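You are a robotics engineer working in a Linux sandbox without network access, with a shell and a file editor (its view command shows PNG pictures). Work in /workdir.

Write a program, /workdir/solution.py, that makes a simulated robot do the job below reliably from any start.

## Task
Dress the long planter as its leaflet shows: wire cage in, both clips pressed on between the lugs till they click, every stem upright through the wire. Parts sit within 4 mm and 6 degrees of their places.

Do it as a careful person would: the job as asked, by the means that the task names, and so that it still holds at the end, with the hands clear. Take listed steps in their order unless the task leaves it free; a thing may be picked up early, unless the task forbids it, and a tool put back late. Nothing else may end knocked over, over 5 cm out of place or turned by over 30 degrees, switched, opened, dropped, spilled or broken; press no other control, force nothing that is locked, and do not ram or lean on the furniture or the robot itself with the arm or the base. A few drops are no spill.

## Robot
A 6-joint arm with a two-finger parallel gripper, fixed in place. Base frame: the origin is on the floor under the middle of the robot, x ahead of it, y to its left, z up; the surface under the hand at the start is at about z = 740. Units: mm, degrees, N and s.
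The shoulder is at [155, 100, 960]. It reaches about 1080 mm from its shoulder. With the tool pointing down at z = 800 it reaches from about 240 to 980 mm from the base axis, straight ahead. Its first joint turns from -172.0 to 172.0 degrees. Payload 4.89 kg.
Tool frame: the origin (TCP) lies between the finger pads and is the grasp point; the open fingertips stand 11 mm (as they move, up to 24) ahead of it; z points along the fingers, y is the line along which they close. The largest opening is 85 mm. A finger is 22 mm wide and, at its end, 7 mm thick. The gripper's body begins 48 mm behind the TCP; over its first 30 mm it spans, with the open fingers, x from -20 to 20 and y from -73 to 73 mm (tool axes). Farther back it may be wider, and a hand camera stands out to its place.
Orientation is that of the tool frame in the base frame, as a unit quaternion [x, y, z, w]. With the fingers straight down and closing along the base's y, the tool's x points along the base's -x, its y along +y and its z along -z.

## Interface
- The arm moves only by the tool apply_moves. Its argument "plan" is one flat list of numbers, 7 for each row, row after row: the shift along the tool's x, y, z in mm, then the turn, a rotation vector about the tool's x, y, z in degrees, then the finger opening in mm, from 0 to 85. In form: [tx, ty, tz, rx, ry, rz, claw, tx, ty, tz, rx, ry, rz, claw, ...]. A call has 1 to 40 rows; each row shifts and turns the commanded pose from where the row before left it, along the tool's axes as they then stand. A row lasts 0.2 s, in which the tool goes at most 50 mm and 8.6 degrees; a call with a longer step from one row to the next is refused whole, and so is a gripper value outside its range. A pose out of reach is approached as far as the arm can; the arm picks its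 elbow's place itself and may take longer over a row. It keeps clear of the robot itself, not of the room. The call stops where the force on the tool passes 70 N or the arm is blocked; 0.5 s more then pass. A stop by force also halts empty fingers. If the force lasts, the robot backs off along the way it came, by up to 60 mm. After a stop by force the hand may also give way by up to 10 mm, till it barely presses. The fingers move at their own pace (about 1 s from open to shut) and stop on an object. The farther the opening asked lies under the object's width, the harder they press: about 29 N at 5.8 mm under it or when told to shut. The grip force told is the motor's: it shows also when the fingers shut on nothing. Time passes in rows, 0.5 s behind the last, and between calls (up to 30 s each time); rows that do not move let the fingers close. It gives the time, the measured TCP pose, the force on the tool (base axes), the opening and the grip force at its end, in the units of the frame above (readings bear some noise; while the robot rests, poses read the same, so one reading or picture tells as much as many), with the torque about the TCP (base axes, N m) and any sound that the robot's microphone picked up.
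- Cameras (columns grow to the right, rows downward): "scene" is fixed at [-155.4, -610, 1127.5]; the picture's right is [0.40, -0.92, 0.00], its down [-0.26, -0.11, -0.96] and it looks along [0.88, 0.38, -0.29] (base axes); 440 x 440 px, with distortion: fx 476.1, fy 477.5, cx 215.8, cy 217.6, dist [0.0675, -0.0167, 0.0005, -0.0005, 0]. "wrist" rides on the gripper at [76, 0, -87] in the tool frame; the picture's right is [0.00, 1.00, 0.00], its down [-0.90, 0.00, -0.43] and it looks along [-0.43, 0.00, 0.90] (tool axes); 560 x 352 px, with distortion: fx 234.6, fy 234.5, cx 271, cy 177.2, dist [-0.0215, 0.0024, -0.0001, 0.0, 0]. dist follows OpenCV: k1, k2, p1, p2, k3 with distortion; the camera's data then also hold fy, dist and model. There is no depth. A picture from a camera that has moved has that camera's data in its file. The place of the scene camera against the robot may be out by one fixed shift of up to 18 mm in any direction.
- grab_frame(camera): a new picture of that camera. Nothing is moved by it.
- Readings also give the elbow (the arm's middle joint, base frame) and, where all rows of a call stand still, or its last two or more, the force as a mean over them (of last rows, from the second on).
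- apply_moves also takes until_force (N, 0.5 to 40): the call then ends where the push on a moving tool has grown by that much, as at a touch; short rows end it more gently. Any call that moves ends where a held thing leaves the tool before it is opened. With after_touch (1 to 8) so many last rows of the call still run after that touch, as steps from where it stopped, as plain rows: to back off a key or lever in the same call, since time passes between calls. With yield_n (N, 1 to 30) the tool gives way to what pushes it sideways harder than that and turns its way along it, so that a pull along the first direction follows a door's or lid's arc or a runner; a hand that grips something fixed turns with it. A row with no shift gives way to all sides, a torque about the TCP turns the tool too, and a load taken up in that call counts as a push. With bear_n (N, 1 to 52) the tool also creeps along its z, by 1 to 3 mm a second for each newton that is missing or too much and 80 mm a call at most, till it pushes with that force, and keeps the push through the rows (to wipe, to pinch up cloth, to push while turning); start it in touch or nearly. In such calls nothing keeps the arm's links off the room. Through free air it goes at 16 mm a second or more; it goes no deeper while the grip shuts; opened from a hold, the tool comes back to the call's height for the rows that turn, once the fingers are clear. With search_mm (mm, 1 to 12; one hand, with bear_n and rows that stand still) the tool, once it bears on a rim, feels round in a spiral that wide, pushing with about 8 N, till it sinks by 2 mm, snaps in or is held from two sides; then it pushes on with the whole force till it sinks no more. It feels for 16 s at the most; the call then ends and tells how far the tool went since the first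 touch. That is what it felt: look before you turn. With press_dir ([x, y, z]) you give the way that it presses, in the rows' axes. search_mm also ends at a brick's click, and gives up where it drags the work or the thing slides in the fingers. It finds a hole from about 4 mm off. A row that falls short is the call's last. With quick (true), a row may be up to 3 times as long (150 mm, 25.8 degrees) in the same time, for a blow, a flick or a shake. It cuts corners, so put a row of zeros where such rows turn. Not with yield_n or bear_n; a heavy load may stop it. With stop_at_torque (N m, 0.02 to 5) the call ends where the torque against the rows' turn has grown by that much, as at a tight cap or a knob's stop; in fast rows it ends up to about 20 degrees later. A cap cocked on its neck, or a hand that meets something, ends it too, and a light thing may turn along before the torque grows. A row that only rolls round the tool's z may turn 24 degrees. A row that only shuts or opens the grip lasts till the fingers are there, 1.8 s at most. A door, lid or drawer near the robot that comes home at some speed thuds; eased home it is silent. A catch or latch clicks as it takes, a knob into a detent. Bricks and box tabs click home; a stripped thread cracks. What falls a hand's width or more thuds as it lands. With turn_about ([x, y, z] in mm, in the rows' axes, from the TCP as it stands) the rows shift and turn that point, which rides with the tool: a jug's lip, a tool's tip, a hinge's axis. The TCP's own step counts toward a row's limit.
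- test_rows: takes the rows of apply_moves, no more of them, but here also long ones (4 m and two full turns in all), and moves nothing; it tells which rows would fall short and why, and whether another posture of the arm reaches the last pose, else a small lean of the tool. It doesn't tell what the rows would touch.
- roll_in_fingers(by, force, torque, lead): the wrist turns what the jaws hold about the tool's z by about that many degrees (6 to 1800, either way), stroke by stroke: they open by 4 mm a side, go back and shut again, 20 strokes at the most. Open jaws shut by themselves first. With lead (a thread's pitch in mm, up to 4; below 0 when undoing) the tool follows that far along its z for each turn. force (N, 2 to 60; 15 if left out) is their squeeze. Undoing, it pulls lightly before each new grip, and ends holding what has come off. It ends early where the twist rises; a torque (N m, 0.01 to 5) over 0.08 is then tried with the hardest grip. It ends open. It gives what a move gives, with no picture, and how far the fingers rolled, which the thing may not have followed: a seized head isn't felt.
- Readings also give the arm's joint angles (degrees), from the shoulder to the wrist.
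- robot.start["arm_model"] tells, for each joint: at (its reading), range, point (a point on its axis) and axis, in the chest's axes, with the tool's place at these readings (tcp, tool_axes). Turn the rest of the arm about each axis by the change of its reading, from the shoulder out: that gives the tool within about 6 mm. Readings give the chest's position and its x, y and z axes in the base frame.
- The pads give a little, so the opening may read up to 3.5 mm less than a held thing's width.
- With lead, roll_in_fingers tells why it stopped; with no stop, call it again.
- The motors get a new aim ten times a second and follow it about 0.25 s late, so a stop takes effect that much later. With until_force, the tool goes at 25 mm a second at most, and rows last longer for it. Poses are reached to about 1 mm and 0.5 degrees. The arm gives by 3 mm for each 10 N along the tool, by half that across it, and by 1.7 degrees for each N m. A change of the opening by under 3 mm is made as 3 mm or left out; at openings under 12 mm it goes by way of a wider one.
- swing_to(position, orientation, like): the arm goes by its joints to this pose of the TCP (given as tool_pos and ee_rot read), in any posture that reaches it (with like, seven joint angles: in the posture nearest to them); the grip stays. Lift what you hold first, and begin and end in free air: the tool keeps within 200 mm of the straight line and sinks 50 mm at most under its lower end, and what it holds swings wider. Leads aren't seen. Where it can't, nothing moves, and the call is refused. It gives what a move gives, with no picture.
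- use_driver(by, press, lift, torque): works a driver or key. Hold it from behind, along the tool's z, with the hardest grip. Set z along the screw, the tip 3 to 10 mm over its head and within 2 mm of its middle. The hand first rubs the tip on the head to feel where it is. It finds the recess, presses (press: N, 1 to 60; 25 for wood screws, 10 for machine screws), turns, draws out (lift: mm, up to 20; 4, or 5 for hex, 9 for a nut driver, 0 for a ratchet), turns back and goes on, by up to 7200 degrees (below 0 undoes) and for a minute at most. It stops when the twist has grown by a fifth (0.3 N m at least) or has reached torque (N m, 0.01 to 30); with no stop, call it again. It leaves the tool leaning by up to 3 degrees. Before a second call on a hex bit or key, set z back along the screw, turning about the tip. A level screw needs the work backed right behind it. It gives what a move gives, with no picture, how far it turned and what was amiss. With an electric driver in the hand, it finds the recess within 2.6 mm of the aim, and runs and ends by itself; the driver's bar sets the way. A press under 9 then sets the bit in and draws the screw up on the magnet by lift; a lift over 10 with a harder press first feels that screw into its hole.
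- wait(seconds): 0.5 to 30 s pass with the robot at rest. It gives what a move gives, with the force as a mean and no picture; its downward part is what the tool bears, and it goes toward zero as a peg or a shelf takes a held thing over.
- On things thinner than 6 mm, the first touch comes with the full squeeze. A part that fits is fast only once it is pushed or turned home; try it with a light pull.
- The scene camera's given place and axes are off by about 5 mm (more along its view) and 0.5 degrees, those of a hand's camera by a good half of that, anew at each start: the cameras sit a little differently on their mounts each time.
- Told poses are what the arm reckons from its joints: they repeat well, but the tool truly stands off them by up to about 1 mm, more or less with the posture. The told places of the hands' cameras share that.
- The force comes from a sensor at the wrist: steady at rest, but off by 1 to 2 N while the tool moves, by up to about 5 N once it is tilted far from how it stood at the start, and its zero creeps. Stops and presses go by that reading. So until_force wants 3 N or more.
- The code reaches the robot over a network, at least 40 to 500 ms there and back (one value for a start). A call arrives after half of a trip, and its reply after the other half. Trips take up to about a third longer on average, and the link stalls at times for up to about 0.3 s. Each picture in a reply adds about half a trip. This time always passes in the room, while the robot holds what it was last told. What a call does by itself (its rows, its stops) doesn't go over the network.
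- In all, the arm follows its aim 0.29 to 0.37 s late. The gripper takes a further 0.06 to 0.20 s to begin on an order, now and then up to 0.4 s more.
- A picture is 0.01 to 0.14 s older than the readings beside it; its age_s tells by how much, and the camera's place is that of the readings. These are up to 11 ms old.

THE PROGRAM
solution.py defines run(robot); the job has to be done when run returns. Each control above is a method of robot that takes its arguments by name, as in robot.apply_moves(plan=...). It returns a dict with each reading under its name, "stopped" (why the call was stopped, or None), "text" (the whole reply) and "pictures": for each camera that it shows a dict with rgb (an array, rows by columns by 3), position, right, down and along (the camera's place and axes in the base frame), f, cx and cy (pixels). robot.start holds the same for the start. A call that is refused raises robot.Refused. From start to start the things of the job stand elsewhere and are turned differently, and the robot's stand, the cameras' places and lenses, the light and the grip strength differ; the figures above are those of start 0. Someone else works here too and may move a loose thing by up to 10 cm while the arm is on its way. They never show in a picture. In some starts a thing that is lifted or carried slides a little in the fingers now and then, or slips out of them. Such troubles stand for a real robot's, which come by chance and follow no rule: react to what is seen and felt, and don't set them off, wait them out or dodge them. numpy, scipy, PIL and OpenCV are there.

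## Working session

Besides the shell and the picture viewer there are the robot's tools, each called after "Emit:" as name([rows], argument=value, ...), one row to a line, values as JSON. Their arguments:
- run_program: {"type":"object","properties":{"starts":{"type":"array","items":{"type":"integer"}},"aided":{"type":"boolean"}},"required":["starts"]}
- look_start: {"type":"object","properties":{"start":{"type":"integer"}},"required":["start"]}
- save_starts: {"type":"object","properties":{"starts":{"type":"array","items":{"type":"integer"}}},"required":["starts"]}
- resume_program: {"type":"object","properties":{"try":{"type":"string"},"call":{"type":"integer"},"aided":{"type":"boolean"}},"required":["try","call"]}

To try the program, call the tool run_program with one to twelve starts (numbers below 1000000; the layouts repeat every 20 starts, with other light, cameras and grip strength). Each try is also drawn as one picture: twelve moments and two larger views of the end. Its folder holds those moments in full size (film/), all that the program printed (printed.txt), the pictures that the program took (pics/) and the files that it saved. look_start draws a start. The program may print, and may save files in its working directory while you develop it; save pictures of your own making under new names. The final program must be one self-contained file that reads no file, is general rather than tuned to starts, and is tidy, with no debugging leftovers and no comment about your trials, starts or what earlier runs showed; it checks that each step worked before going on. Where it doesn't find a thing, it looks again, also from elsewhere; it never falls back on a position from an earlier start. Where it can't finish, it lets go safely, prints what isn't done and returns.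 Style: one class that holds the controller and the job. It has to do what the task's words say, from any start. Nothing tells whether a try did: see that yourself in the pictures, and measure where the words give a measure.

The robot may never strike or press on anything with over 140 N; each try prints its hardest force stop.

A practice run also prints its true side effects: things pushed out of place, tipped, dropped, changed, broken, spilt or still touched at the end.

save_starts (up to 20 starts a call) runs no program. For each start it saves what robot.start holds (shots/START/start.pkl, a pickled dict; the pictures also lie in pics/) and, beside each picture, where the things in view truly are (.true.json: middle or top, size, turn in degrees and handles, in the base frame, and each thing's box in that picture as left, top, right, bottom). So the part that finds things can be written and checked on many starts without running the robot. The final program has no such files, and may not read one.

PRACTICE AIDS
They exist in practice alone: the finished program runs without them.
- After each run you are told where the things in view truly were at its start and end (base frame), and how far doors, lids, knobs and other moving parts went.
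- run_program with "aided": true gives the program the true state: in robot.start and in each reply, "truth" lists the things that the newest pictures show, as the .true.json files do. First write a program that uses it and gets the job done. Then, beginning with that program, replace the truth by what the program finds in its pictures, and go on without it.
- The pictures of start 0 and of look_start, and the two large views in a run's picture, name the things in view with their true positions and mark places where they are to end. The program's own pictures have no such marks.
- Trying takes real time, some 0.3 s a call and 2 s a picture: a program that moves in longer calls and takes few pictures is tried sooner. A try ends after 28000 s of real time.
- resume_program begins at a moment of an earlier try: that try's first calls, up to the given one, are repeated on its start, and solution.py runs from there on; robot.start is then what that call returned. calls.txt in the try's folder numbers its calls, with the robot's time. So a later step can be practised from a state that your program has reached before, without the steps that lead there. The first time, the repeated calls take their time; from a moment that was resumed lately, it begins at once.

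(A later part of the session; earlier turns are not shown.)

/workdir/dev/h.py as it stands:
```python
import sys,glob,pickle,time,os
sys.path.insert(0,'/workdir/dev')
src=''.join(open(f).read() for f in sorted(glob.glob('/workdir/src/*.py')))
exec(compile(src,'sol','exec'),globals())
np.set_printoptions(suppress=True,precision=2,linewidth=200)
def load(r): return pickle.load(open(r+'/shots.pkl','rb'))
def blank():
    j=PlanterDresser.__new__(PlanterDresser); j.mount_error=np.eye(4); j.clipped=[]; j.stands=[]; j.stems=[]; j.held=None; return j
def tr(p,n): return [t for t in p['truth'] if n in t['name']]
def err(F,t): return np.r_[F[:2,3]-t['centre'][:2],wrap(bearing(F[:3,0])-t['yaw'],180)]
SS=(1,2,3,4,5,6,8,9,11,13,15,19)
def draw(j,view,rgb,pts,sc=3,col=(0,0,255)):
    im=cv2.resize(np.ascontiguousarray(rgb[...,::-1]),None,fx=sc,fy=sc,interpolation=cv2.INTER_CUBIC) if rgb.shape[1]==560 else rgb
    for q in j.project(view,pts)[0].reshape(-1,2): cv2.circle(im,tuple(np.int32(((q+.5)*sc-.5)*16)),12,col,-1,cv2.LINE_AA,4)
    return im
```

Emit:
run_program(starts=[0,3,6,8], aided=true)

```text
start 0: the program ran to its end; ended at 526 s after 225 calls; force stops 0; side effects: none; picture: runs/016_start0/film.png
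truly, at the start (base frame, mm): long planter middle [653.0, -328.0, 783.0], turned -149.0 degrees; wire cage middle [509.0, -208.0, 790.0], turned -135.0 degrees; tall pink dahlia middle [722.0, -39.0, 845.0], turned -136.0 degrees; tall orange ranunculus middle [767.0, -86.0, 833.0], turned -136.0 degrees; tall orange ranunculus middle [429.0, -480.0, 833.0], turned -137.0 degrees; tall green sprig middle [814.0, -135.0, 845.0], turned -136.0 degrees; tall green sprig middle [476.0, -530.0, 845.0], turned -137.0 degrees; short white ranunculus middle [785.0, -189.0, 819.0], turned -136.0 degrees; short white ranunculus middle [533.0, -502.0, 819.0], turned -137.0 degrees; short white ranunculus middle [744.0, -148.0, 819.0], turned -136.0 degrees; short white ranunculus middle [493.0, -459.0, 819.0], turned -137.0 degrees; short red rose middle [704.0, -105.0, 813.0], turned -136.0 degrees; short red rose middle [453.0, -417.0, 813.0], turned -137.0 degrees; short red rose middle [663.0, -64.0, 813.0], turned -136.0 degrees; short red rose middle [414.0, -375.0, 813.0], turned -137.0 degrees; rim clip middle [626.0, -17.0, 756.0], turned -42.0 degrees
truly, at the end (base frame, mm): long planter middle [653.0, -328.0, 783.0], turned -149.0 degrees; wire cage middle [654.0, -327.0, 796.0], turned -149.0 degrees; tall pink dahlia middle [660.0, -332.0, 845.0], turned -106.0 degrees; tall orange ranunculus middle [767.0, -85.0, 833.0], turned -136.0 degrees; tall orange ranunculus middle [429.0, -480.0, 833.0], turned -137.0 degrees; tall green sprig middle [814.0, -135.0, 845.0], turned -136.0 degrees; tall green sprig middle [476.0, -530.0, 845.0], turned -137.0 degrees; short white ranunculus middle [785.0, -189.0, 819.0], turned -136.0 degrees; short white ranunculus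 middle [533.0, -502.0, 819.0], turned -137.0 degrees; short white ranunculus middle [744.0, -148.0, 819.0], turned -136.0 degrees; short white ranunculus middle [493.0, -459.0, 819.0], turned -137.0 degrees; short red rose middle [704.0, -106.0, 813.0], turned -136.0 degrees; short red rose middle [453.0, -417.0, 813.0], turned -137.0 degrees; short red rose middle [663.0, -64.0, 813.0], turned -136.0 degrees; short red rose middle [414.0, -375.0, 813.0], turned -137.0 degrees; rim clip middle [563.0, -381.0, 831.0], turned -150.0 degrees
find planter 0.66 2.2
find cage 0.38 0.1
planter 0.55 0.6
cage hold [ 0.8 -0.4  0.4 -0.1  0.2  0. ] 0.48
cage z 1.6
find planter 0.73 0.4
cage [-0.2  0.1  5.5]
stems sdowrwrowswrr
find planter 0.73 0.2
find clip 0.66 0.7
[0.28 0.4] clip 0 0 1.0 pressed 1 -0.4 [ 0.9 -0.5  0.8]
find planter 0.72 0.2
find clip 0.65 5.3
[0.48 0.2] clip 0 0 1.2 pressed 1 0.0 [-3.8 -1.1  3.5]
find planter 0.84 0.8
d 45 room 21 pre 0.46 gauge 1.3 [-0.3  1.5  0.6] [0.35 0.5] room 19 [ 0.5 -0.9  0.5] [0.16 0.4] => d 5 [ 5.9 -1.6] 7.4 False
dahlia: the stem stands askew
[0.17 0.2] => d 5 [ 5.6 -1.5] 7.4 False
d 45 room 20 pre 0.63 gauge 1.3 [-0.5  1.8  0.4] [0.34 0.4] room 13 [1.5 0.2 1.2] [0.16 0.5] => d 5 [ 2.6 -4.2] 7.0 False
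dahlia: the stem stands askew
[0.14 0.3] => d 5 [ 2.4 -4.2] 7.0 False
d 45 room 20 pre 0.58 gauge 1.3 [-0.5  0.2  0.2] [0.35 0.1] room 13 [-0.5 -0.3  0.6] [0.16 0.3] => d 5 [-3.3 -3.7] 7.8 False
dahlia: the stem stands askew
[0.14 0.3] => d 5 [-3.2 -3.4] 7.7 False
d 45 room 16 pre 0.73 gauge 1.3 [ 0.5 -0.3  0.1] [0.34 0.4] room 14 [ 0.2 -0.6  0.7] [0.16 0.2] => d 5 [ 1.9 -5.8] 7.6 False
dahlia: the stem stands askew

start 3: the program ran to its end; ended at 554 s after 225 calls; force stops 0; side effects: none; picture: runs/016_start3/film.png
truly, at the start (base frame, mm): long planter middle [642.0, -338.0, 783.0], turned -123.0 degrees; wire cage middle [515.0, -207.0, 790.0], turned -136.0 degrees; tall pink dahlia middle [722.0, -47.0, 845.0], turned -130.0 degrees; tall orange ranunculus middle [771.0, -88.0, 833.0], turned -130.0 degrees; tall orange ranunculus middle [422.0, -490.0, 833.0], turned -131.0 degrees; tall green sprig middle [823.0, -132.0, 845.0], turned -130.0 degrees; tall green sprig middle [474.0, -534.0, 845.0], turned -131.0 degrees; short white ranunculus middle [799.0, -190.0, 819.0], turned -130.0 degrees; short white ranunculus middle [528.0, -500.0, 819.0], turned -131.0 degrees; short white ranunculus middle [755.0, -152.0, 819.0], turned -130.0 degrees; short white ranunculus middle [484.0, -462.0, 819.0], turned -131.0 degrees; short red rose middle [710.0, -115.0, 813.0], turned -130.0 degrees; short red rose middle [440.0, -424.0, 813.0], turned -131.0 degrees; short red rose middle [666.0, -77.0, 813.0], turned -130.0 degrees; short red rose middle [396.0, -386.0, 813.0], turned -131.0 degrees; rim clip middle [634.0, -25.0, 756.0], turned -48.0 degrees
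truly, at the end (base frame, mm): long planter middle [642.0, -338.0, 783.0], turned -123.0 degrees; wire cage middle [642.0, -337.0, 796.0], turned -122.0 degrees; tall pink dahlia middle [649.0, -335.0, 845.0], turned -11.0 degrees; tall orange ranunculus middle [771.0, -88.0, 833.0], turned -130.0 degrees; tall orange ranunculus middle [422.0, -490.0, 833.0], turned -131.0 degrees; tall green sprig middle [823.0, -132.0, 845.0], turned -130.0 degrees; tall green sprig middle [474.0, -534.0, 845.0], turned -131.0 degrees; short white ranunculus middle [799.0, -190.0, 819.0], turned -130.0 degrees; short white ranunculus middle [528.0, -500.0, 819.0], turned -131.0 degrees; short white ranunculus middle [755.0, -152.0, 819.0], turned -130.0 degrees; short white ranunculus middle [484.0, -462.0, 819.0], turned -131.0 degrees; short red rose middle [710.0, -115.0, 813.0], turned -130.0 degrees; short red rose middle [440.0, -424.0, 813.0], turned -131.0 degrees; short red rose middle [666.0, -77.0, 813.0], turned -130.0 degrees; short red rose middle [396.0, -386.0, 813.0], turned -131.0 degrees; rim clip middle [585.0, -426.0, 831.0], turned -123.0 degrees
find planter 0.67 2.5
find cage 0.38 0.1
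planter 0.58 0.3
cage hold [ 0.3 -0.2  0.6  0.1  0.1  0.1] 0.54
cage z 1.3
find planter 0.73 0.2
cage [ 0.3 -0.9  5.5]
stems srdwworsrorww
find planter 0.73 0.3
find clip 0.67 1.1
[0.32 0.5] clip 0 0 1.0 pressed 1 -0.3 [-1.8  2.9  2.6]
find planter 0.69 0.2
find clip 0.68 3.6
[0.53 0.3] clip 0 0 0.9 pressed 1 -0.9 [-4.1  0.1  2.8]
find planter 0.76 1.9
d 45 room 21 pre 0.35 gauge 1.5 [-0.  -0.5  0.3] [0.36 0.2] room 13 [-0.2 -0.2 -0.1] [0.19 0.4] => d 5 [ 2.4 -5.4] 7.8 False
dahlia: the stem stands askew
[0.20 0.2] => d 5 [ 1.9 -5.2] 7.6 False
d 45 room 20 pre 0.53 gauge 1.5 [-1.3  0.7  0. ] [0.40 0.3] room 13 [ 0.1 -0.1  0.4] [0.20 0.4] => d 5 [-1.7 -5.4] 7.9 False
dahlia: the stem stands askew
[0.22 0.2] => d 5 [-1.9 -5.8] 7.9 False
d 45 room 20 pre 0.68 gauge 1.5 [-0.2 -1.5  0.4] [0.35 0.7] room 14 [-0.7  0.7  0.2] [0.20 0.5] => d 5 [-2.  -5.2] 7.7 False
dahlia: the stem stands askew
[0.21 0.1] => d 5 [-2.2 -5.4] 7.8 False
d 45 room 20 pre 0.60 gauge 1.5 [-0.7  0.5 -0.1] [0.40 0.5] room 12 [-0.3  0.4  1.3] [0.20 0.3] => d 5 [ 3.2 -4.8] 7.9 False
dahlia: the stem stands askew

start 6: the program ran to its end; ended at 567 s after 225 calls; force stops 0; side effects: none; picture: runs/016_start6/film.png
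truly, at the start (base frame, mm): long planter middle [651.0, -316.0, 783.0], turned -128.0 degrees; wire cage middle [511.0, -190.0, 790.0], turned -133.0 degrees; tall pink dahlia middle [739.0, -49.0, 845.0], turned -135.0 degrees; tall orange ranunculus middle [785.0, -94.0, 833.0], turned -135.0 degrees; tall orange ranunculus middle [452.0, -493.0, 833.0], turned -145.0 degrees; tall green sprig middle [833.0, -142.0, 845.0], turned -135.0 degrees; tall green sprig middle [490.0, -549.0, 845.0], turned -146.0 degrees; short white ranunculus middle [805.0, -197.0, 819.0], turned -135.0 degrees; short white ranunculus middle [551.0, -530.0, 819.0], turned -145.0 degrees; short white ranunculus middle [764.0, -156.0, 819.0], turned -135.0 degrees; short white ranunculus middle [518.0, -482.0, 819.0], turned -145.0 degrees; short red rose middle [722.0, -115.0, 813.0], turned -135.0 degrees; short red rose middle [485.0, -434.0, 813.0], turned -145.0 degrees; short red rose middle [681.0, -75.0, 813.0], turned -135.0 degrees; short red rose middle [452.0, -386.0, 813.0], turned -145.0 degrees; rim clip middle [655.0, -29.0, 756.0], turned -42.0 degrees
truly, at the end (base frame, mm): long planter middle [651.0, -316.0, 783.0], turned -128.0 degrees; wire cage middle [651.0, -316.0, 796.0], turned -128.0 degrees; tall pink dahlia middle [645.0, -320.0, 845.0], turned 166.0 degrees; tall orange ranunculus middle [785.0, -94.0, 833.0], turned -135.0 degrees; tall orange ranunculus middle [452.0, -493.0, 833.0], turned -145.0 degrees; tall green sprig middle [833.0, -142.0, 845.0], turned -135.0 degrees; tall green sprig middle [490.0, -549.0, 845.0], turned -146.0 degrees; short white ranunculus middle [805.0, -197.0, 819.0], turned -135.0 degrees; short white ranunculus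 middle [551.0, -530.0, 819.0], turned -145.0 degrees; short white ranunculus middle [764.0, -156.0, 819.0], turned -135.0 degrees; short white ranunculus middle [518.0, -482.0, 819.0], turned -145.0 degrees; short red rose middle [722.0, -115.0, 813.0], turned -135.0 degrees; short red rose middle [485.0, -434.0, 813.0], turned -145.0 degrees; short red rose middle [681.0, -75.0, 813.0], turned -135.0 degrees; short red rose middle [452.0, -386.0, 813.0], turned -145.0 degrees; rim clip middle [586.0, -399.0, 831.0], turned -128.0 degrees
find planter 0.74 3.8
find cage 0.49 0.0
planter 0.60 0.8
cage hold [0.5 0.1 0.4 0.1 0.2 0.1] 0.62
cage z 1.9
find planter 0.79 0.2
cage [ 0.1 -1.1  5.5]
stems srdwowrorrwws
find planter 0.80 0.0
find clip 0.77 2.1
[0.32 0.8] clip 0 0 0.7 pressed 1 -1.3 [ 0.  -0.2  0.3]
find planter 0.76 0.1
find clip 0.72 4.5
[0.56 0.4] clip 0 0 1.3 pressed 1 -1.4 [-0.1  0.1  2.6]
find planter 0.89 1.0
d 45 room 21 pre 0.31 gauge 1.5 [ 0.2 -0.   0.9] [0.44 0.6] room 12 [-0.   0.9  0.7] [0.23 0.1] => d 5 [ 2.6 -5.7] 7.6 False
dahlia: the stem stands askew
[0.21 0.3] => d 5 [ 2.6 -5.3] 7.5 False
d 45 room 20 pre 0.62 gauge 1.5 [-1.  -2.3  0.2] [0.44 0.5] room 14 [0.1 0.3 0.2] [0.23 0.2] => d 5 [ 2.5 -5.5] 7.9 False
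dahlia: the stem stands askew
[0.25 0.1] => d 5 [ 2.5 -5.4] 7.8 False
d 45 room 14 pre 0.72 gauge 1.5 [-1.2  1.   0.6] [0.43 0.2] room 13 [ 0.  -0.8  0.3] [0.23 0.2] => d 5 [ 0.1 -6.7] 8.7 False
dahlia: the stem stands askew
[0.25 0.1] => d 5 [-0.1 -6.7] 8.6 False
d 45 room 14 pre 0.72 gauge 1.5 [-1.5  0.   0.2] [0.43 0.3] room 12 [ 0.6 -0.6  0.6] [0.23 0.2] => d 5 [-5.3 -3. ] 7.7 False
dahlia: the stem stands askew

start 8: the program ran to its end; ended at 765 s after 289 calls; force stops 0; side effects: none; picture: runs/016_start8/film.png
truly, at the start (base frame, mm): long planter middle [628.0, -322.0, 783.0], turned -125.0 degrees; wire cage middle [527.0, -202.0, 790.0], turned -133.0 degrees; tall pink dahlia middle [738.0, -46.0, 845.0], turned -142.0 degrees; tall orange ranunculus middle [778.0, -96.0, 833.0], turned -142.0 degrees; tall orange ranunculus middle [419.0, -496.0, 833.0], turned -138.0 degrees; tall green sprig middle [820.0, -150.0, 845.0], turned -142.0 degrees; tall green sprig middle [465.0, -547.0, 845.0], turned -138.0 degrees; short white ranunculus middle [785.0, -201.0, 819.0], turned -142.0 degrees; short white ranunculus middle [523.0, -520.0, 819.0], turned -138.0 degrees; short white ranunculus middle [749.0, -155.0, 819.0], turned -142.0 degrees; short white ranunculus middle [483.0, -477.0, 819.0], turned -138.0 degrees; short red rose middle [713.0, -110.0, 813.0], turned -142.0 degrees; short red rose middle [444.0, -434.0, 813.0], turned -138.0 degrees; short red rose middle [677.0, -64.0, 813.0], turned -142.0 degrees; short red rose middle [405.0, -391.0, 813.0], turned -138.0 degrees; rim clip middle [650.0, -23.0, 756.0], turned -42.0 degrees
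truly, at the end (base frame, mm): long planter middle [628.0, -322.0, 783.0], turned -125.0 degrees; wire cage middle [628.0, -322.0, 796.0], turned -126.0 degrees; tall pink dahlia middle [623.0, -318.0, 845.0], turned -107.0 degrees; tall orange ranunculus middle [604.0, -354.0, 833.0], turned -74.0 degrees; tall orange ranunculus middle [648.0, -287.0, 833.0], turned 170.0 degrees; tall green sprig middle [578.0, -390.0, 845.0], turned -106.0 degrees; tall green sprig middle [465.0, -547.0, 845.0], turned -138.0 degrees; short white ranunculus middle [523.0, -520.0, 819.0], turned -138.0 degrees; short white ranunculus middle [749.0, -155.0, 819.0], turned -142.0 degrees; short white ranunculus middle [484.0, -473.0, 819.0], turned -129.0 degrees; short red rose middle [713.0, -110.0, 813.0], turned -142.0 degrees; short red rose middle [444.0, -434.0, 813.0], turned -138.0 degrees; short red rose middle [677.0, -64.0, 813.0], turned -142.0 degrees; short red rose middle [405.0, -391.0, 813.0], turned -138.0 degrees; rim clip middle [567.0, -408.0, 831.0], turned -125.0 degrees; rim clip middle [688.0, -236.0, 831.0], turned 55.0 degrees
find planter 0.60 2.4
find cage 0.28 0.1
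planter 0.45 0.6
cage hold [ 0.2  0.1  0.8  0.   0.1 -0. ] 0.46
cage z 2.4
planter 0.51 0.4
cage hold [ 0.  -0.1  0.1  0.1  0.1  0.1] 0.46
cage z 1.7
find planter 0.68 0.1
cage [ 0.3 -0.1  5.5]
stems rsdwowrsrwrwo
find planter 0.68 0.3
find clip 0.61 2.6
[0.37 1.2] clip 0 0 5.6 clip 0 1.4 9.6 clip 0 -1.4 10.0 clip 0 2.8 6.2 clip 0 -2.8 11.3 clip 1.5 0 0.3 pressed 1 -2.0 [0.9 0.4 2.7]
find planter 0.67 0.3
find clip 0.56 3.5
[0.39 0.3] clip 0 0 4.5 clip 0 1.4 14.2 clip 0 -1.4 4.6 clip 0 2.8 15.1 clip 0 -2.8 14.5 clip 1.5 0 11.3 clip -1.5 0 4.6 clip: the clip does not go in between the lugs
find planter 0.68 0.5
find clip 0.55 2.2
[0.39 0.3] clip 0 0 2.4 pressed 1 -1.7 [-4.   0.   1.7]
find planter 0.80 1.1
d 45 room 20 pre 0.46 gauge 1.2 [-1.  -0.5  1. ] [0.24 0.2] room 13 [-0.1  0.2  0.7] [0.12 0.4] => d 2 [ 2.1 -1.5] 4.9 True
o 45 room 21 pre 0.55 gauge 1.2 [-1.   0.   0.8] [0.25 0.6] room 17 [ 0.5 -0.6  0.1] [0.14 0.3] => o 2 [ 1.9 -1.9] 5.0 True
o 45 room 7 pre 0.60 gauge 1.2 [-2.   0.3  0.3] [0.08 0.6] room -1 [ 0.7 -0.4  0.8] [0.11 0.5] => o 2 [-3.1 -1. ] 3.5 True
s 65 room 24 pre 0.32 gauge 1.2 [-0.8 -0.5  0.3] [0.16 0.7] room 12 [-0.2  0.2  0.2] [0.20 0.1] => s 2 [-1.9 -1.4] 2.1 True
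s 65 room -6 pre 0.35 gap 14.8
sprig: the fingers missed the stem
s 55 room -4 pre 0.05 gap 14.8
sprig: the fingers missed the stem
s 45 room -2 pre 0.31 gap 14.8
sprig: the fingers missed the stem
s 35 room -2 pre 0.30 gap 14.8
sprig: the fingers missed the stem
```

```bash
cd /workdir; for r in 016_start3 016_start6; do python3 dev/lg.py d $r 84 170 dahlia | grep -E "set_stem" | grep -v -E "gauge|snap" | cut -c1-24,43-| sed 's/stopped in row.*much a*//' ; done
```

```text
 99 travel<set_stem<plan uvz  677.5  203.6  966.0 r  21 s 45 F[-2 -2  2] g5.2   [692 211 934] y-107 t2
101 feel<set_stem<plant< uvz  671.0  206.3  882.3 r  21 s 46 F[-2 -2  2] g5.2   [688 213 850] y-107 t2
102 feel<set_stem<plant< uvz  670.3  207.2  877.0 r  21 s 46 F[-2 -2  2] g5.2   [687 214 845] y-107 t2
103 grip<set_stem<plant< uvz  670.3  207.2  877.0 r  21 s 46 F[-2 -2  2] g14.8   [687 214 845] y-107 t2
104 set_stem<plant<persi uvz  644.5  196.9  994.5 r  21 s 46 F[-1 -2  1] g14.8   [697 221 845] y-105 t8
136 travel<set_stem<plan uvz  675.1  209.7  969.9 r   1 s 44 F[-1 -2  2] g4.9   [693 212 936] y172 t2
138 feel<set_stem<plant< uvz  670.3  211.9  881.6 r   1 s 45 F[-1 -3  2] g4.9   [689 214 848] y172 t1
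139 feel<set_stem<plant< uvz  669.8  212.4  878.8 r   1 s 46 F[-1 -2  2] g4.9   [689 214 846] y172 t1
140 grip<set_stem<plant< uvz  669.8  212.3  878.3 r   1 s 46 F[-1 -2  2] g14.8   [688 213 845] y172 t1
141 set_stem<plant<persi uvz  640.7  212.5  996.3 r   1 s 46 F[-1 -3  1] g14.8   [699 211 845] y172 t8
 99 travel<set_stem<plan uvz  666.9  229.7  968.1 r  11 s 45 F[-1  2  0] g5.1   [684 234 936] y-115 t2
101 feel<set_stem<plant< uvz  661.9  233.2  880.1 r  11 s 46 F[ 0  2 -1] g5.1   [679 236 849] y-116 t1
102 feel<set_stem<plant< uvz  663.0  233.3  877.2 r  11 s 46 F[ 0  2 -1] g5.1   [680 237 846] y-116 t1
103 grip<set_stem<plant< uvz  663.0  233.3  877.2 r  11 s 46 F[0 2 0] g14.9   [677 236 845] y-115 t3
104 set_stem<plant<persi uvz  633.6  227.8  993.7 r  11 s 46 F[ 0  2 -1] g14.9   [688 244 845] y-111 t8
136 travel<set_stem<plan uvz  666.5  230.1  968.5 r  12 s 45 F[0 2 0] g5.1   [683 235 935] y178 t1
138 feel<set_stem<plant< uvz  662.7  233.2  882.1 r  11 s 46 F[ 1  1 -1] g5.1   [681 237 849] y177 t1
139 feel<set_stem<plant< uvz  663.0  233.3  878.5 r  11 s 46 F[0 2 0] g5.1   [681 237 845] y178 t1
140 grip<set_stem<plant< uvz  663.0  233.3  878.5 r  11 s 46 F[1 2 0] g14.9   [678 238 845] y178 t3
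141 set_stem<plant<persi uvz  633.4  227.6  995.7 r  12 s 46 F[ 0  2 -1] g14.9   [692 239 844] y178 t8
```

```bash
cd /workdir; python3 dev/lg.py d 016_start8 22 125 clip | grep -E "set_c" | grep -v -E "snap|look" | cut -c1-22,43-| sed 's/stopped in row \([0-9]*\).*much a*/STOP\1/' | cut -c1-140
```

```text
 22 grip<pick_up<set_c uvz  515.5  229.4  842.3 r   2 s  0 F[0 0 0] g47.2   [476 443 756] y-42 t0
 23 travel<set_cage<pe uvz  672.2  217.3  955.2 r  10 s  0 F[ 0 -1 -1] g47.2   [476 443 756] y-42 t0
 25 set_cage<persist   uvz  671.1  217.0  936.2 r  10 s  0 F[ 0  0 -1] g47.2   [476 443 756] y-42 t0
 26 feel<set_cage<pers uvz  671.3  216.7  853.1 r  10 s  0 F[ 0  0 -1] g47.2   [476 443 756] y-42 t0
 27 feel<set_cage<pers uvz  670.8  217.2  849.2 r  10 s  0 F[ 0  0 -1] g47.2 STOP7  [476 443 756] y-42 t0
 28 set_cage<persist   uvz  671.0  216.4  954.1 r  10 s  0 F[-1  0 -2] g47.2   [476 443 756] y-42 t0
 30 set_cage<persist   uvz  671.7  217.2  937.0 r  10 s  0 F[ 0  0 -1] g47.2   [476 443 756] y-42 t0
 31 feel<set_cage<pers uvz  671.8  216.7  851.2 r  10 s  0 F[ 0  0 -1] g47.2   [476 443 756] y-42 t0
 32 feel<set_cage<pers uvz  671.8  216.7  848.4 r  10 s  0 F[ 0 -1  0] g47.2 STOP7  [476 443 756] y-42 t0
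 33 grip<let_go<set_ca uvz  671.8  216.7  848.5 r  10 s  0 F[ 0 -1  0] g62.3   [476 443 756] y-42 t0
 34 let_go<set_cage<pe uvz  671.7  216.9  873.1 r  10 s  0 F[ 0  0 -1] g62.3   [476 443 756] y-42 t0
 35 let_go<set_cage<pe uvz  671.1  217.2  928.1 r  10 s  0 F[ 0  0 -1] g62.3   [476 443 756] y-42 t0
 69 travel<pick_up<tak uvz  469.3  443.1  863.5 r   3 s 20 F[ 0  0 -2] g46.4   [476 443 756] y-42 t0
 71 feel<pick_up<take_ uvz  469.0  443.5  782.3 r   3 s 20 F[0 0 0] g46.4   [476 443 756] y-42 t0
 72 grip<pick_up<take_ uvz  469.0  443.5  782.2 r   3 s 20 F[0 0 0] g28.1   [476 443 757] y-42 t0
 73 travel<set_clip<pe uvz  691.3  121.1  885.9 r -80 s 20 F[1 0 0] g28.1   [693 115 860] y-125 t0
 75 set_clip<persist   uvz  689.4  120.8  873.3 r -80 s 20 F[ 1  0 -1] g28.1   [691 114 848] y-125 t0
 76 feel<set_clip<pers uvz  688.6  120.2  862.4 r -80 s 20 F[ 0  0 -1] g28.1 STOP13  [690 113 837] y-125 t0
 77 set_clip<persist   uvz  690.2  119.4  873.0 r -80 s 20 F[1 0 0] g28.1   [692 113 847] y-125 t0
 78 feel<set_clip<pers uvz  690.8  119.3  866.4 r -80 s 20 F[ 0  0 -1] g28.1 STOP11  [692 112 841] y-125 t1
 79 set_clip<persist   uvz  688.6  121.3  872.9 r -80 s 20 F[0 0 0] g28.1   [690 115 847] y-125 t0
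 80 feel<set_clip<pers uvz  689.3  121.1  866.8 r -80 s 20 F[1 0 0] g28.1 STOP10  [691 114 841] y-125 t0
 81 set_clip<persist   uvz  690.1  118.5  872.9 r -80 s 20 F[ 1  0 -1] g28.1   [692 112 847] y-125 t0
 82 feel<set_clip<pers uvz  689.2  118.3  863.0 r -80 s 20 F[2 1 0] g28.1 STOP13  [690 112 837] y-125 t1
 83 set_clip<persist   uvz  689.9  123.0  873.3 r -80 s 20 F[ 1 -1  0] g28.1   [691 117 848] y-125 t1
 84 feel<set_clip<pers uvz  689.6  123.1  868.1 r -80 s 20 F[ 0 -1  0] g28.1 STOP9  [691 117 843] y-125 t1
 85 set_clip<persist   uvz  688.2  120.4  872.6 r -80 s 20 F[1 0 0] g28.1   [689 114 847] y-126 t1
 86 feel<set_clip<pers uvz  688.3  119.1  857.1 r -80 s 20 F[1 0 0] g28.1 STOP19  [689 112 832] y-125 t0
 88 grip<let_go<set_cl uvz  688.2  119.2  853.5 r -80 s 20 F[1 0 0] g43.2   [689 112 831] y-125 t0
 89 let_go<set_clip<pe uvz  687.0  127.4  877.4 r -80 s 21 F[1 0 0] g43.2   [689 112 831] y-125 t0
 90 let_go<set_clip<pe uvz  687.0  127.5  932.7 r -80 s 21 F[0 0 0] g43.2   [689 112 831] y-125 t0
 97 travel<pick_up<tak uvz  484.3   13.4  862.5 r -13 s 20 F[ 0  0 -1] g46.1   [689 112 831] y-125 t0
 99 feel<pick_up<take_ uvz  485.6   13.2  782.4 r -14 s 20 F[1 1 0] g46.1   [689 112 831] y-125 t0
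100 grip<pick_up<take_ uvz  485.5   13.3  782.3 r -14 s 20 F[1 1 0] g28.1   [689 112 831] y-125 t0
101 travel<set_clip<pe uvz  654.7  314.7  888.5 r 100 s 20 F[-1  0 -1] g28.1   [689 112 831] y-125 t0
103 set_clip<persist   uvz  654.8  314.8  872.7 r 100 s 20 F[ 0 -1 -1] g28.1   [689 112 831] y-125 t0
104 feel<set_clip<pers uvz  654.6  314.5  861.4 r 100 s 20 F[0 0 0] g28.1 STOP15  [689 112 831] y-125 t0
105 set_clip<persist   uvz  654.7  316.6  872.2 r 100 s 20 F[-1 -2 -1] g28.1   [689 112 831] y-125 t0
106 feel<set_clip<pers uvz  654.9  316.1  871.1 r 100 s 20 F[-1 -2 -1] g28.1 STOP4  [689 112 831] y-125 t0
107 set_clip<persist   uvz  654.1  314.0  873.1 r 100 s 21 F[ 0  0 -1] g28.1   [689 112 831] y-125 t0
108 feel<set_clip<pers uvz  654.2  313.5  861.5 r 100 s 20 F[0 1 1] g28.1 STOP15  [689 112 831] y-125 t0
109 set_clip<persist   uvz  654.3  316.7  872.8 r 100 s 20 F[ 0 -1  0] g28.1   [689 112 831] y-125 t0
110 feel<set_clip<pers uvz  654.2  315.9  872.0 r 100 s 20 F[-2 -2  0] g28.1 STOP4  [689 112 831] y-125 t0
111 set_clip<persist   uvz  655.2  313.2  872.9 r 100 s 20 F[ 0  0 -1] g28.1   [689 112 831] y-125 t0
112 feel<set_clip<pers uvz  654.9  313.2  871.4 r 100 s 20 F[0 2 0] g28.1 STOP5  [689 112 831] y-125 t0
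113 set_clip<persist   uvz  655.5  314.7  873.2 r 100 s 20 F[-1  0 -1] g28.1   [689 112 831] y-125 t0
114 feel<set_clip<pers uvz  655.2  314.5  868.2 r 100 s 20 F[-1  1  0] g28.1 STOP7  [689 112 831] y-125 t0
115 set_clip<persist   uvz  653.5  314.8  873.1 r 100 s 20 F[ 0  0 -1] g28.1   [689 112 831] y-125 t0
116 feel<set_clip<pers uvz  653.8  314.5  861.5 r 100 s 20 F[0 0 0] g28.1 STOP16  [689 112 831] y-125 t0
```

```bash
cd /workdir; python3 dev/lg.py d 016_start8 244 289 | grep -E "take" | cut -c1-22,43-| sed 's/stopped in row \([0-9]*\).*much a*/STOP\1/' | cut -c1-140; python3 dev/hist.py c 016_start8 | tail -22
```

```text
250 travel<take_stem<p uvz  660.7  -47.0  984.1 r -11 s 62 F[1 0 0] g14.8  
251 feel<take_stem<pla uvz  660.7  -46.7  894.9 r -11 s 62 F[ 0 -1  0] g14.8  
252 snap<take_stem<pla
253 feel<take_stem<pla uvz  692.0  -51.6  878.7 r -11 s 62 F[1 0 0] g14.8 STOP11 
254 grip<take_stem<pla uvz  691.5  -51.8  878.9 r -11 s 62 F[3 1 0] g14.8  
255 take_stem<plant<pe uvz  660.9  -47.8  984.2 r -11 s 62 F[ 1 -1  0] g14.8  
262 travel<take_stem<p uvz  673.9  -28.5  987.5 r -35 s 52 F[1 0 0] g14.8  
263 feel<take_stem<pla uvz  673.7  -28.1  898.5 r -35 s 52 F[ 1 -1  0] g14.8  
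264 snap<take_stem<pla
265 feel<take_stem<pla uvz  687.1  -38.3  886.5 r -35 s 52 F[1 0 3] g14.8 STOP8 
266 grip<take_stem<pla uvz  687.1  -37.5  886.3 r -35 s 52 F[1 0 4] g14.8  
267 take_stem<plant<pe uvz  673.3  -27.6  987.5 r -35 s 52 F[ 1 -1 -1] g14.8  
274 travel<take_stem<p uvz  686.5  -22.1  982.3 r -51 s 42 F[1 0 1] g14.8  
275 feel<take_stem<pla uvz  686.5  -21.9  892.5 r -51 s 42 F[ 1 -1  0] g14.8  
276 snap<take_stem<pla
277 feel<take_stem<pla uvz  693.2  -29.6  883.0 r -51 s 42 F[1 0 0] g14.8 STOP7 
278 grip<take_stem<pla uvz  692.3  -29.1  883.1 r -51 s 42 F[ 1 -1  3] g14.8  
279 take_stem<plant<pe uvz  687.4  -22.8  981.2 r -51 s 42 F[ 0 -1  0] g14.8  
284 travel<take_stem<p uvz  683.2  -37.8  975.8 r -33 s 31 F[ 0 -1  0] g14.8  
285 feel<take_stem<pla uvz  682.7  -36.6  885.8 r -33 s 31 F[ 0 -1  0] g14.8  
286 snap<take_stem<pla
287 feel<take_stem<pla uvz  689.5  -41.2  875.7 r -33 s 31 F[ 0 -1  2] g14.8 STOP6 
288 grip<take_stem<pla uvz  688.9  -40.6  876.1 r -33 s 31 F[ 0 -2  3] g15.1  
289 take_stem<plant<pe uvz  682.6  -36.0  974.7 r -33 s 31 F[ 0 -1  0] g14.8  
== 016_start8
161 416s grip<set_stem<plant<persist  p2[ 0  4 -1] t1>3
162 420s move<set_stem<plant<persist  p2[1 2 0] t3>5
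186 486s grip<set_stem<plant<persist  o3[1 5 0] t0>4
187 490s move<set_stem<plant<persist  o3[1 2 0] t4>5
211 558s grip<set_stem<plant<persist  o4[-1 -3 -1] t1>3
237 629s feel<set_stem<plant<persist  o4[ 1 -3  0] t3>5
238 631s grip<set_stem<plant<persist  g5[ 1  4 -1] t1>2
253 672s feel<take_stem<plant<persist  w10[1 4 0] t3>2
267 708s move<take_stem<plant<persist  w10[-2  1  0] t2>2
```

```bash
cd /workdir; grep sprig runs/015_start7/printed.txt; for r in 015_start3 015_start7; do python3 dev/lg.py d $r 152 154 sprig | cut -c1-22,43-; python3 dev/lg.py d $r 175 177 sprig | cut -c1-22,43-; done;  python3 dev/lg.py s "016_start8:246,248,252,264 015_start3:151,174 015_start7:151,174" 1.4 4 "(130,40,430,330)" 2>&1 | tail -1;  python3 dev/lg.py d 016_start8 243 250 | cut -c1-30
```

```text
sprig 0 room 38 gap 20.3 room 15 True True [-3.8  0.2 72. ] False 0.20 [-0.5 -1.1] 2.7
sprig 0 room 34 gap 14.8 room 15 True True [-4.9 -1.  71.9] False 0.20 [ 0.6 -1.4] 2.7
152 feel<take_stem<pla uvz  677.0  484.9  934.5 r  -1 s  3 F[0 0 0] g49.1   [676 488 845] y-130 t3 [713 -42 845] y-131 t3
153 grip<take_stem<pla uvz  677.3  484.7  934.7 r  -1 s  3 F[ 0 -1  2] g20.3   [674 487 845] y-164 t2 [713 -42 845] y-131 t3
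154 take_stem<plant    uvz  680.9  481.3 1023.6 r  -1 s  3 F[0 0 0] g19.6   [677 493 936] y-163 t8 [713 -42 845] y-131 t3
175 feel<take_stem<pla uvz  714.0  -45.0  934.1 r  -1 s  2 F[0 0 0] g48.1   [598 161 793] y168 t117 [713 -42 845] y-131 t3
176 grip<take_stem<pla uvz  714.0  -44.7  934.1 r  -1 s  3 F[1 0 0] g19.6   [598 161 793] y168 t117 [706 -43 846] y-153 t2
177 take_stem<plant    uvz  716.2  -48.2 1024.2 r  -1 s  3 F[0 0 0] g18.4   [598 161 793] y168 t117 [707 -47 935] y-167 t2
152 feel<take_stem<pla uvz  697.6  474.0  935.2 r  -1 s  3 F[-1 -1  0] g49.3   [697 477 845] y-139 t3 [754 -22 845] y-141 t3
153 grip<take_stem<pla uvz  697.1  472.8  935.4 r  -1 s  2 F[-2 -2  1] g20.3   [696 475 845] y-156 t3 [754 -22 845] y-141 t3
154 take_stem<plant    uvz  701.4  469.9 1024.0 r  -1 s  3 F[0 0 0] g20.0   [699 477 934] y-157 t5 [754 -22 845] y-141 t3
175 feel<take_stem<pla uvz  739.6  -15.7  934.3 r  -1 s  3 F[0 0 0] g48.1   [647 329 828] y20 t64 [754 -22 845] y-141 t3
176 grip<take_stem<pla uvz  739.8  -16.3  934.7 r  -1 s  4 F[-1 -2  1] g14.8   [647 329 828] y20 t64 [756 -16 845] y-143 t3
177 take_stem<plant    uvz  734.7  -14.4 1023.9 r  -1 s  3 F[ 0 -1  0] g14.5   [647 329 828] y20 t64 [751 -10 935] y-139 t2
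ValueError: 246 is not in list
243 snap<measure_stem<stands_w
244 travel<measure_stem<next_s
245 snap<measure_stem<next_ste
246 travel<measure_stem<next_s
247 snap<measure_stem<next_ste
248 travel<measure_stem<next_s
249 snap<measure_stem<next_ste
250 travel<take_stem<plant<per
```

```bash
cd /workdir && ls src dev runs | head -120 && cat build.sh && wc -l src/*.py
```

```text
dev:
base.py
cal.pkl
clear.py
e1.py
e2.py
e3.py
e4.py
geo.py
h.py
hist.py
lg.py
multi.py
show.py
t1.py
t10.py
t11.py
t12.py
t13.py
t14.py
t14b.py
t15.py
t16.py
t17.py
t18.py
t19.py
t2.py
t20.py
t3.py
t4.py
t5.py
t6.py
t7.py
t8.py
t9.py
ts.py
why.py
wrap.py

runs:
002_start0
003_start7
004_start7
005_start7
006_start7
007_start7
008_start7
009_start0
010_start7
011_start1
011_start11
011_start13
011_start15
011_start19
011_start2
011_start3
011_start4
011_start5
011_start6
011_start8
011_start9
012_start7
013_start7
014_start0
014_start1
014_start2
014_start3
014_start4
014_start5
014_start6
014_start7
015_start0
015_start3
015_start7
016_start0
016_start3
016_start6
016_start8

src:
10_head.py
20_arm.py
30_camera.py
40_parts.py
50_stems.py
60_plan.py
70_fit.py
80_plant.py
90_run.py
cd /workdir; cat src/*.py > solution.py; [ "$1" = final ] || cat dev/wrap.py >> solution.py; python3 -m py_compile solution.py
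  204 src/10_head.py
  167 src/20_arm.py
  119 src/30_camera.py
   97 src/40_parts.py
  190 src/50_stems.py
   88 src/60_plan.py
  167 src/70_fit.py
  146 src/80_plant.py
   50 src/90_run.py
 1228 total
```

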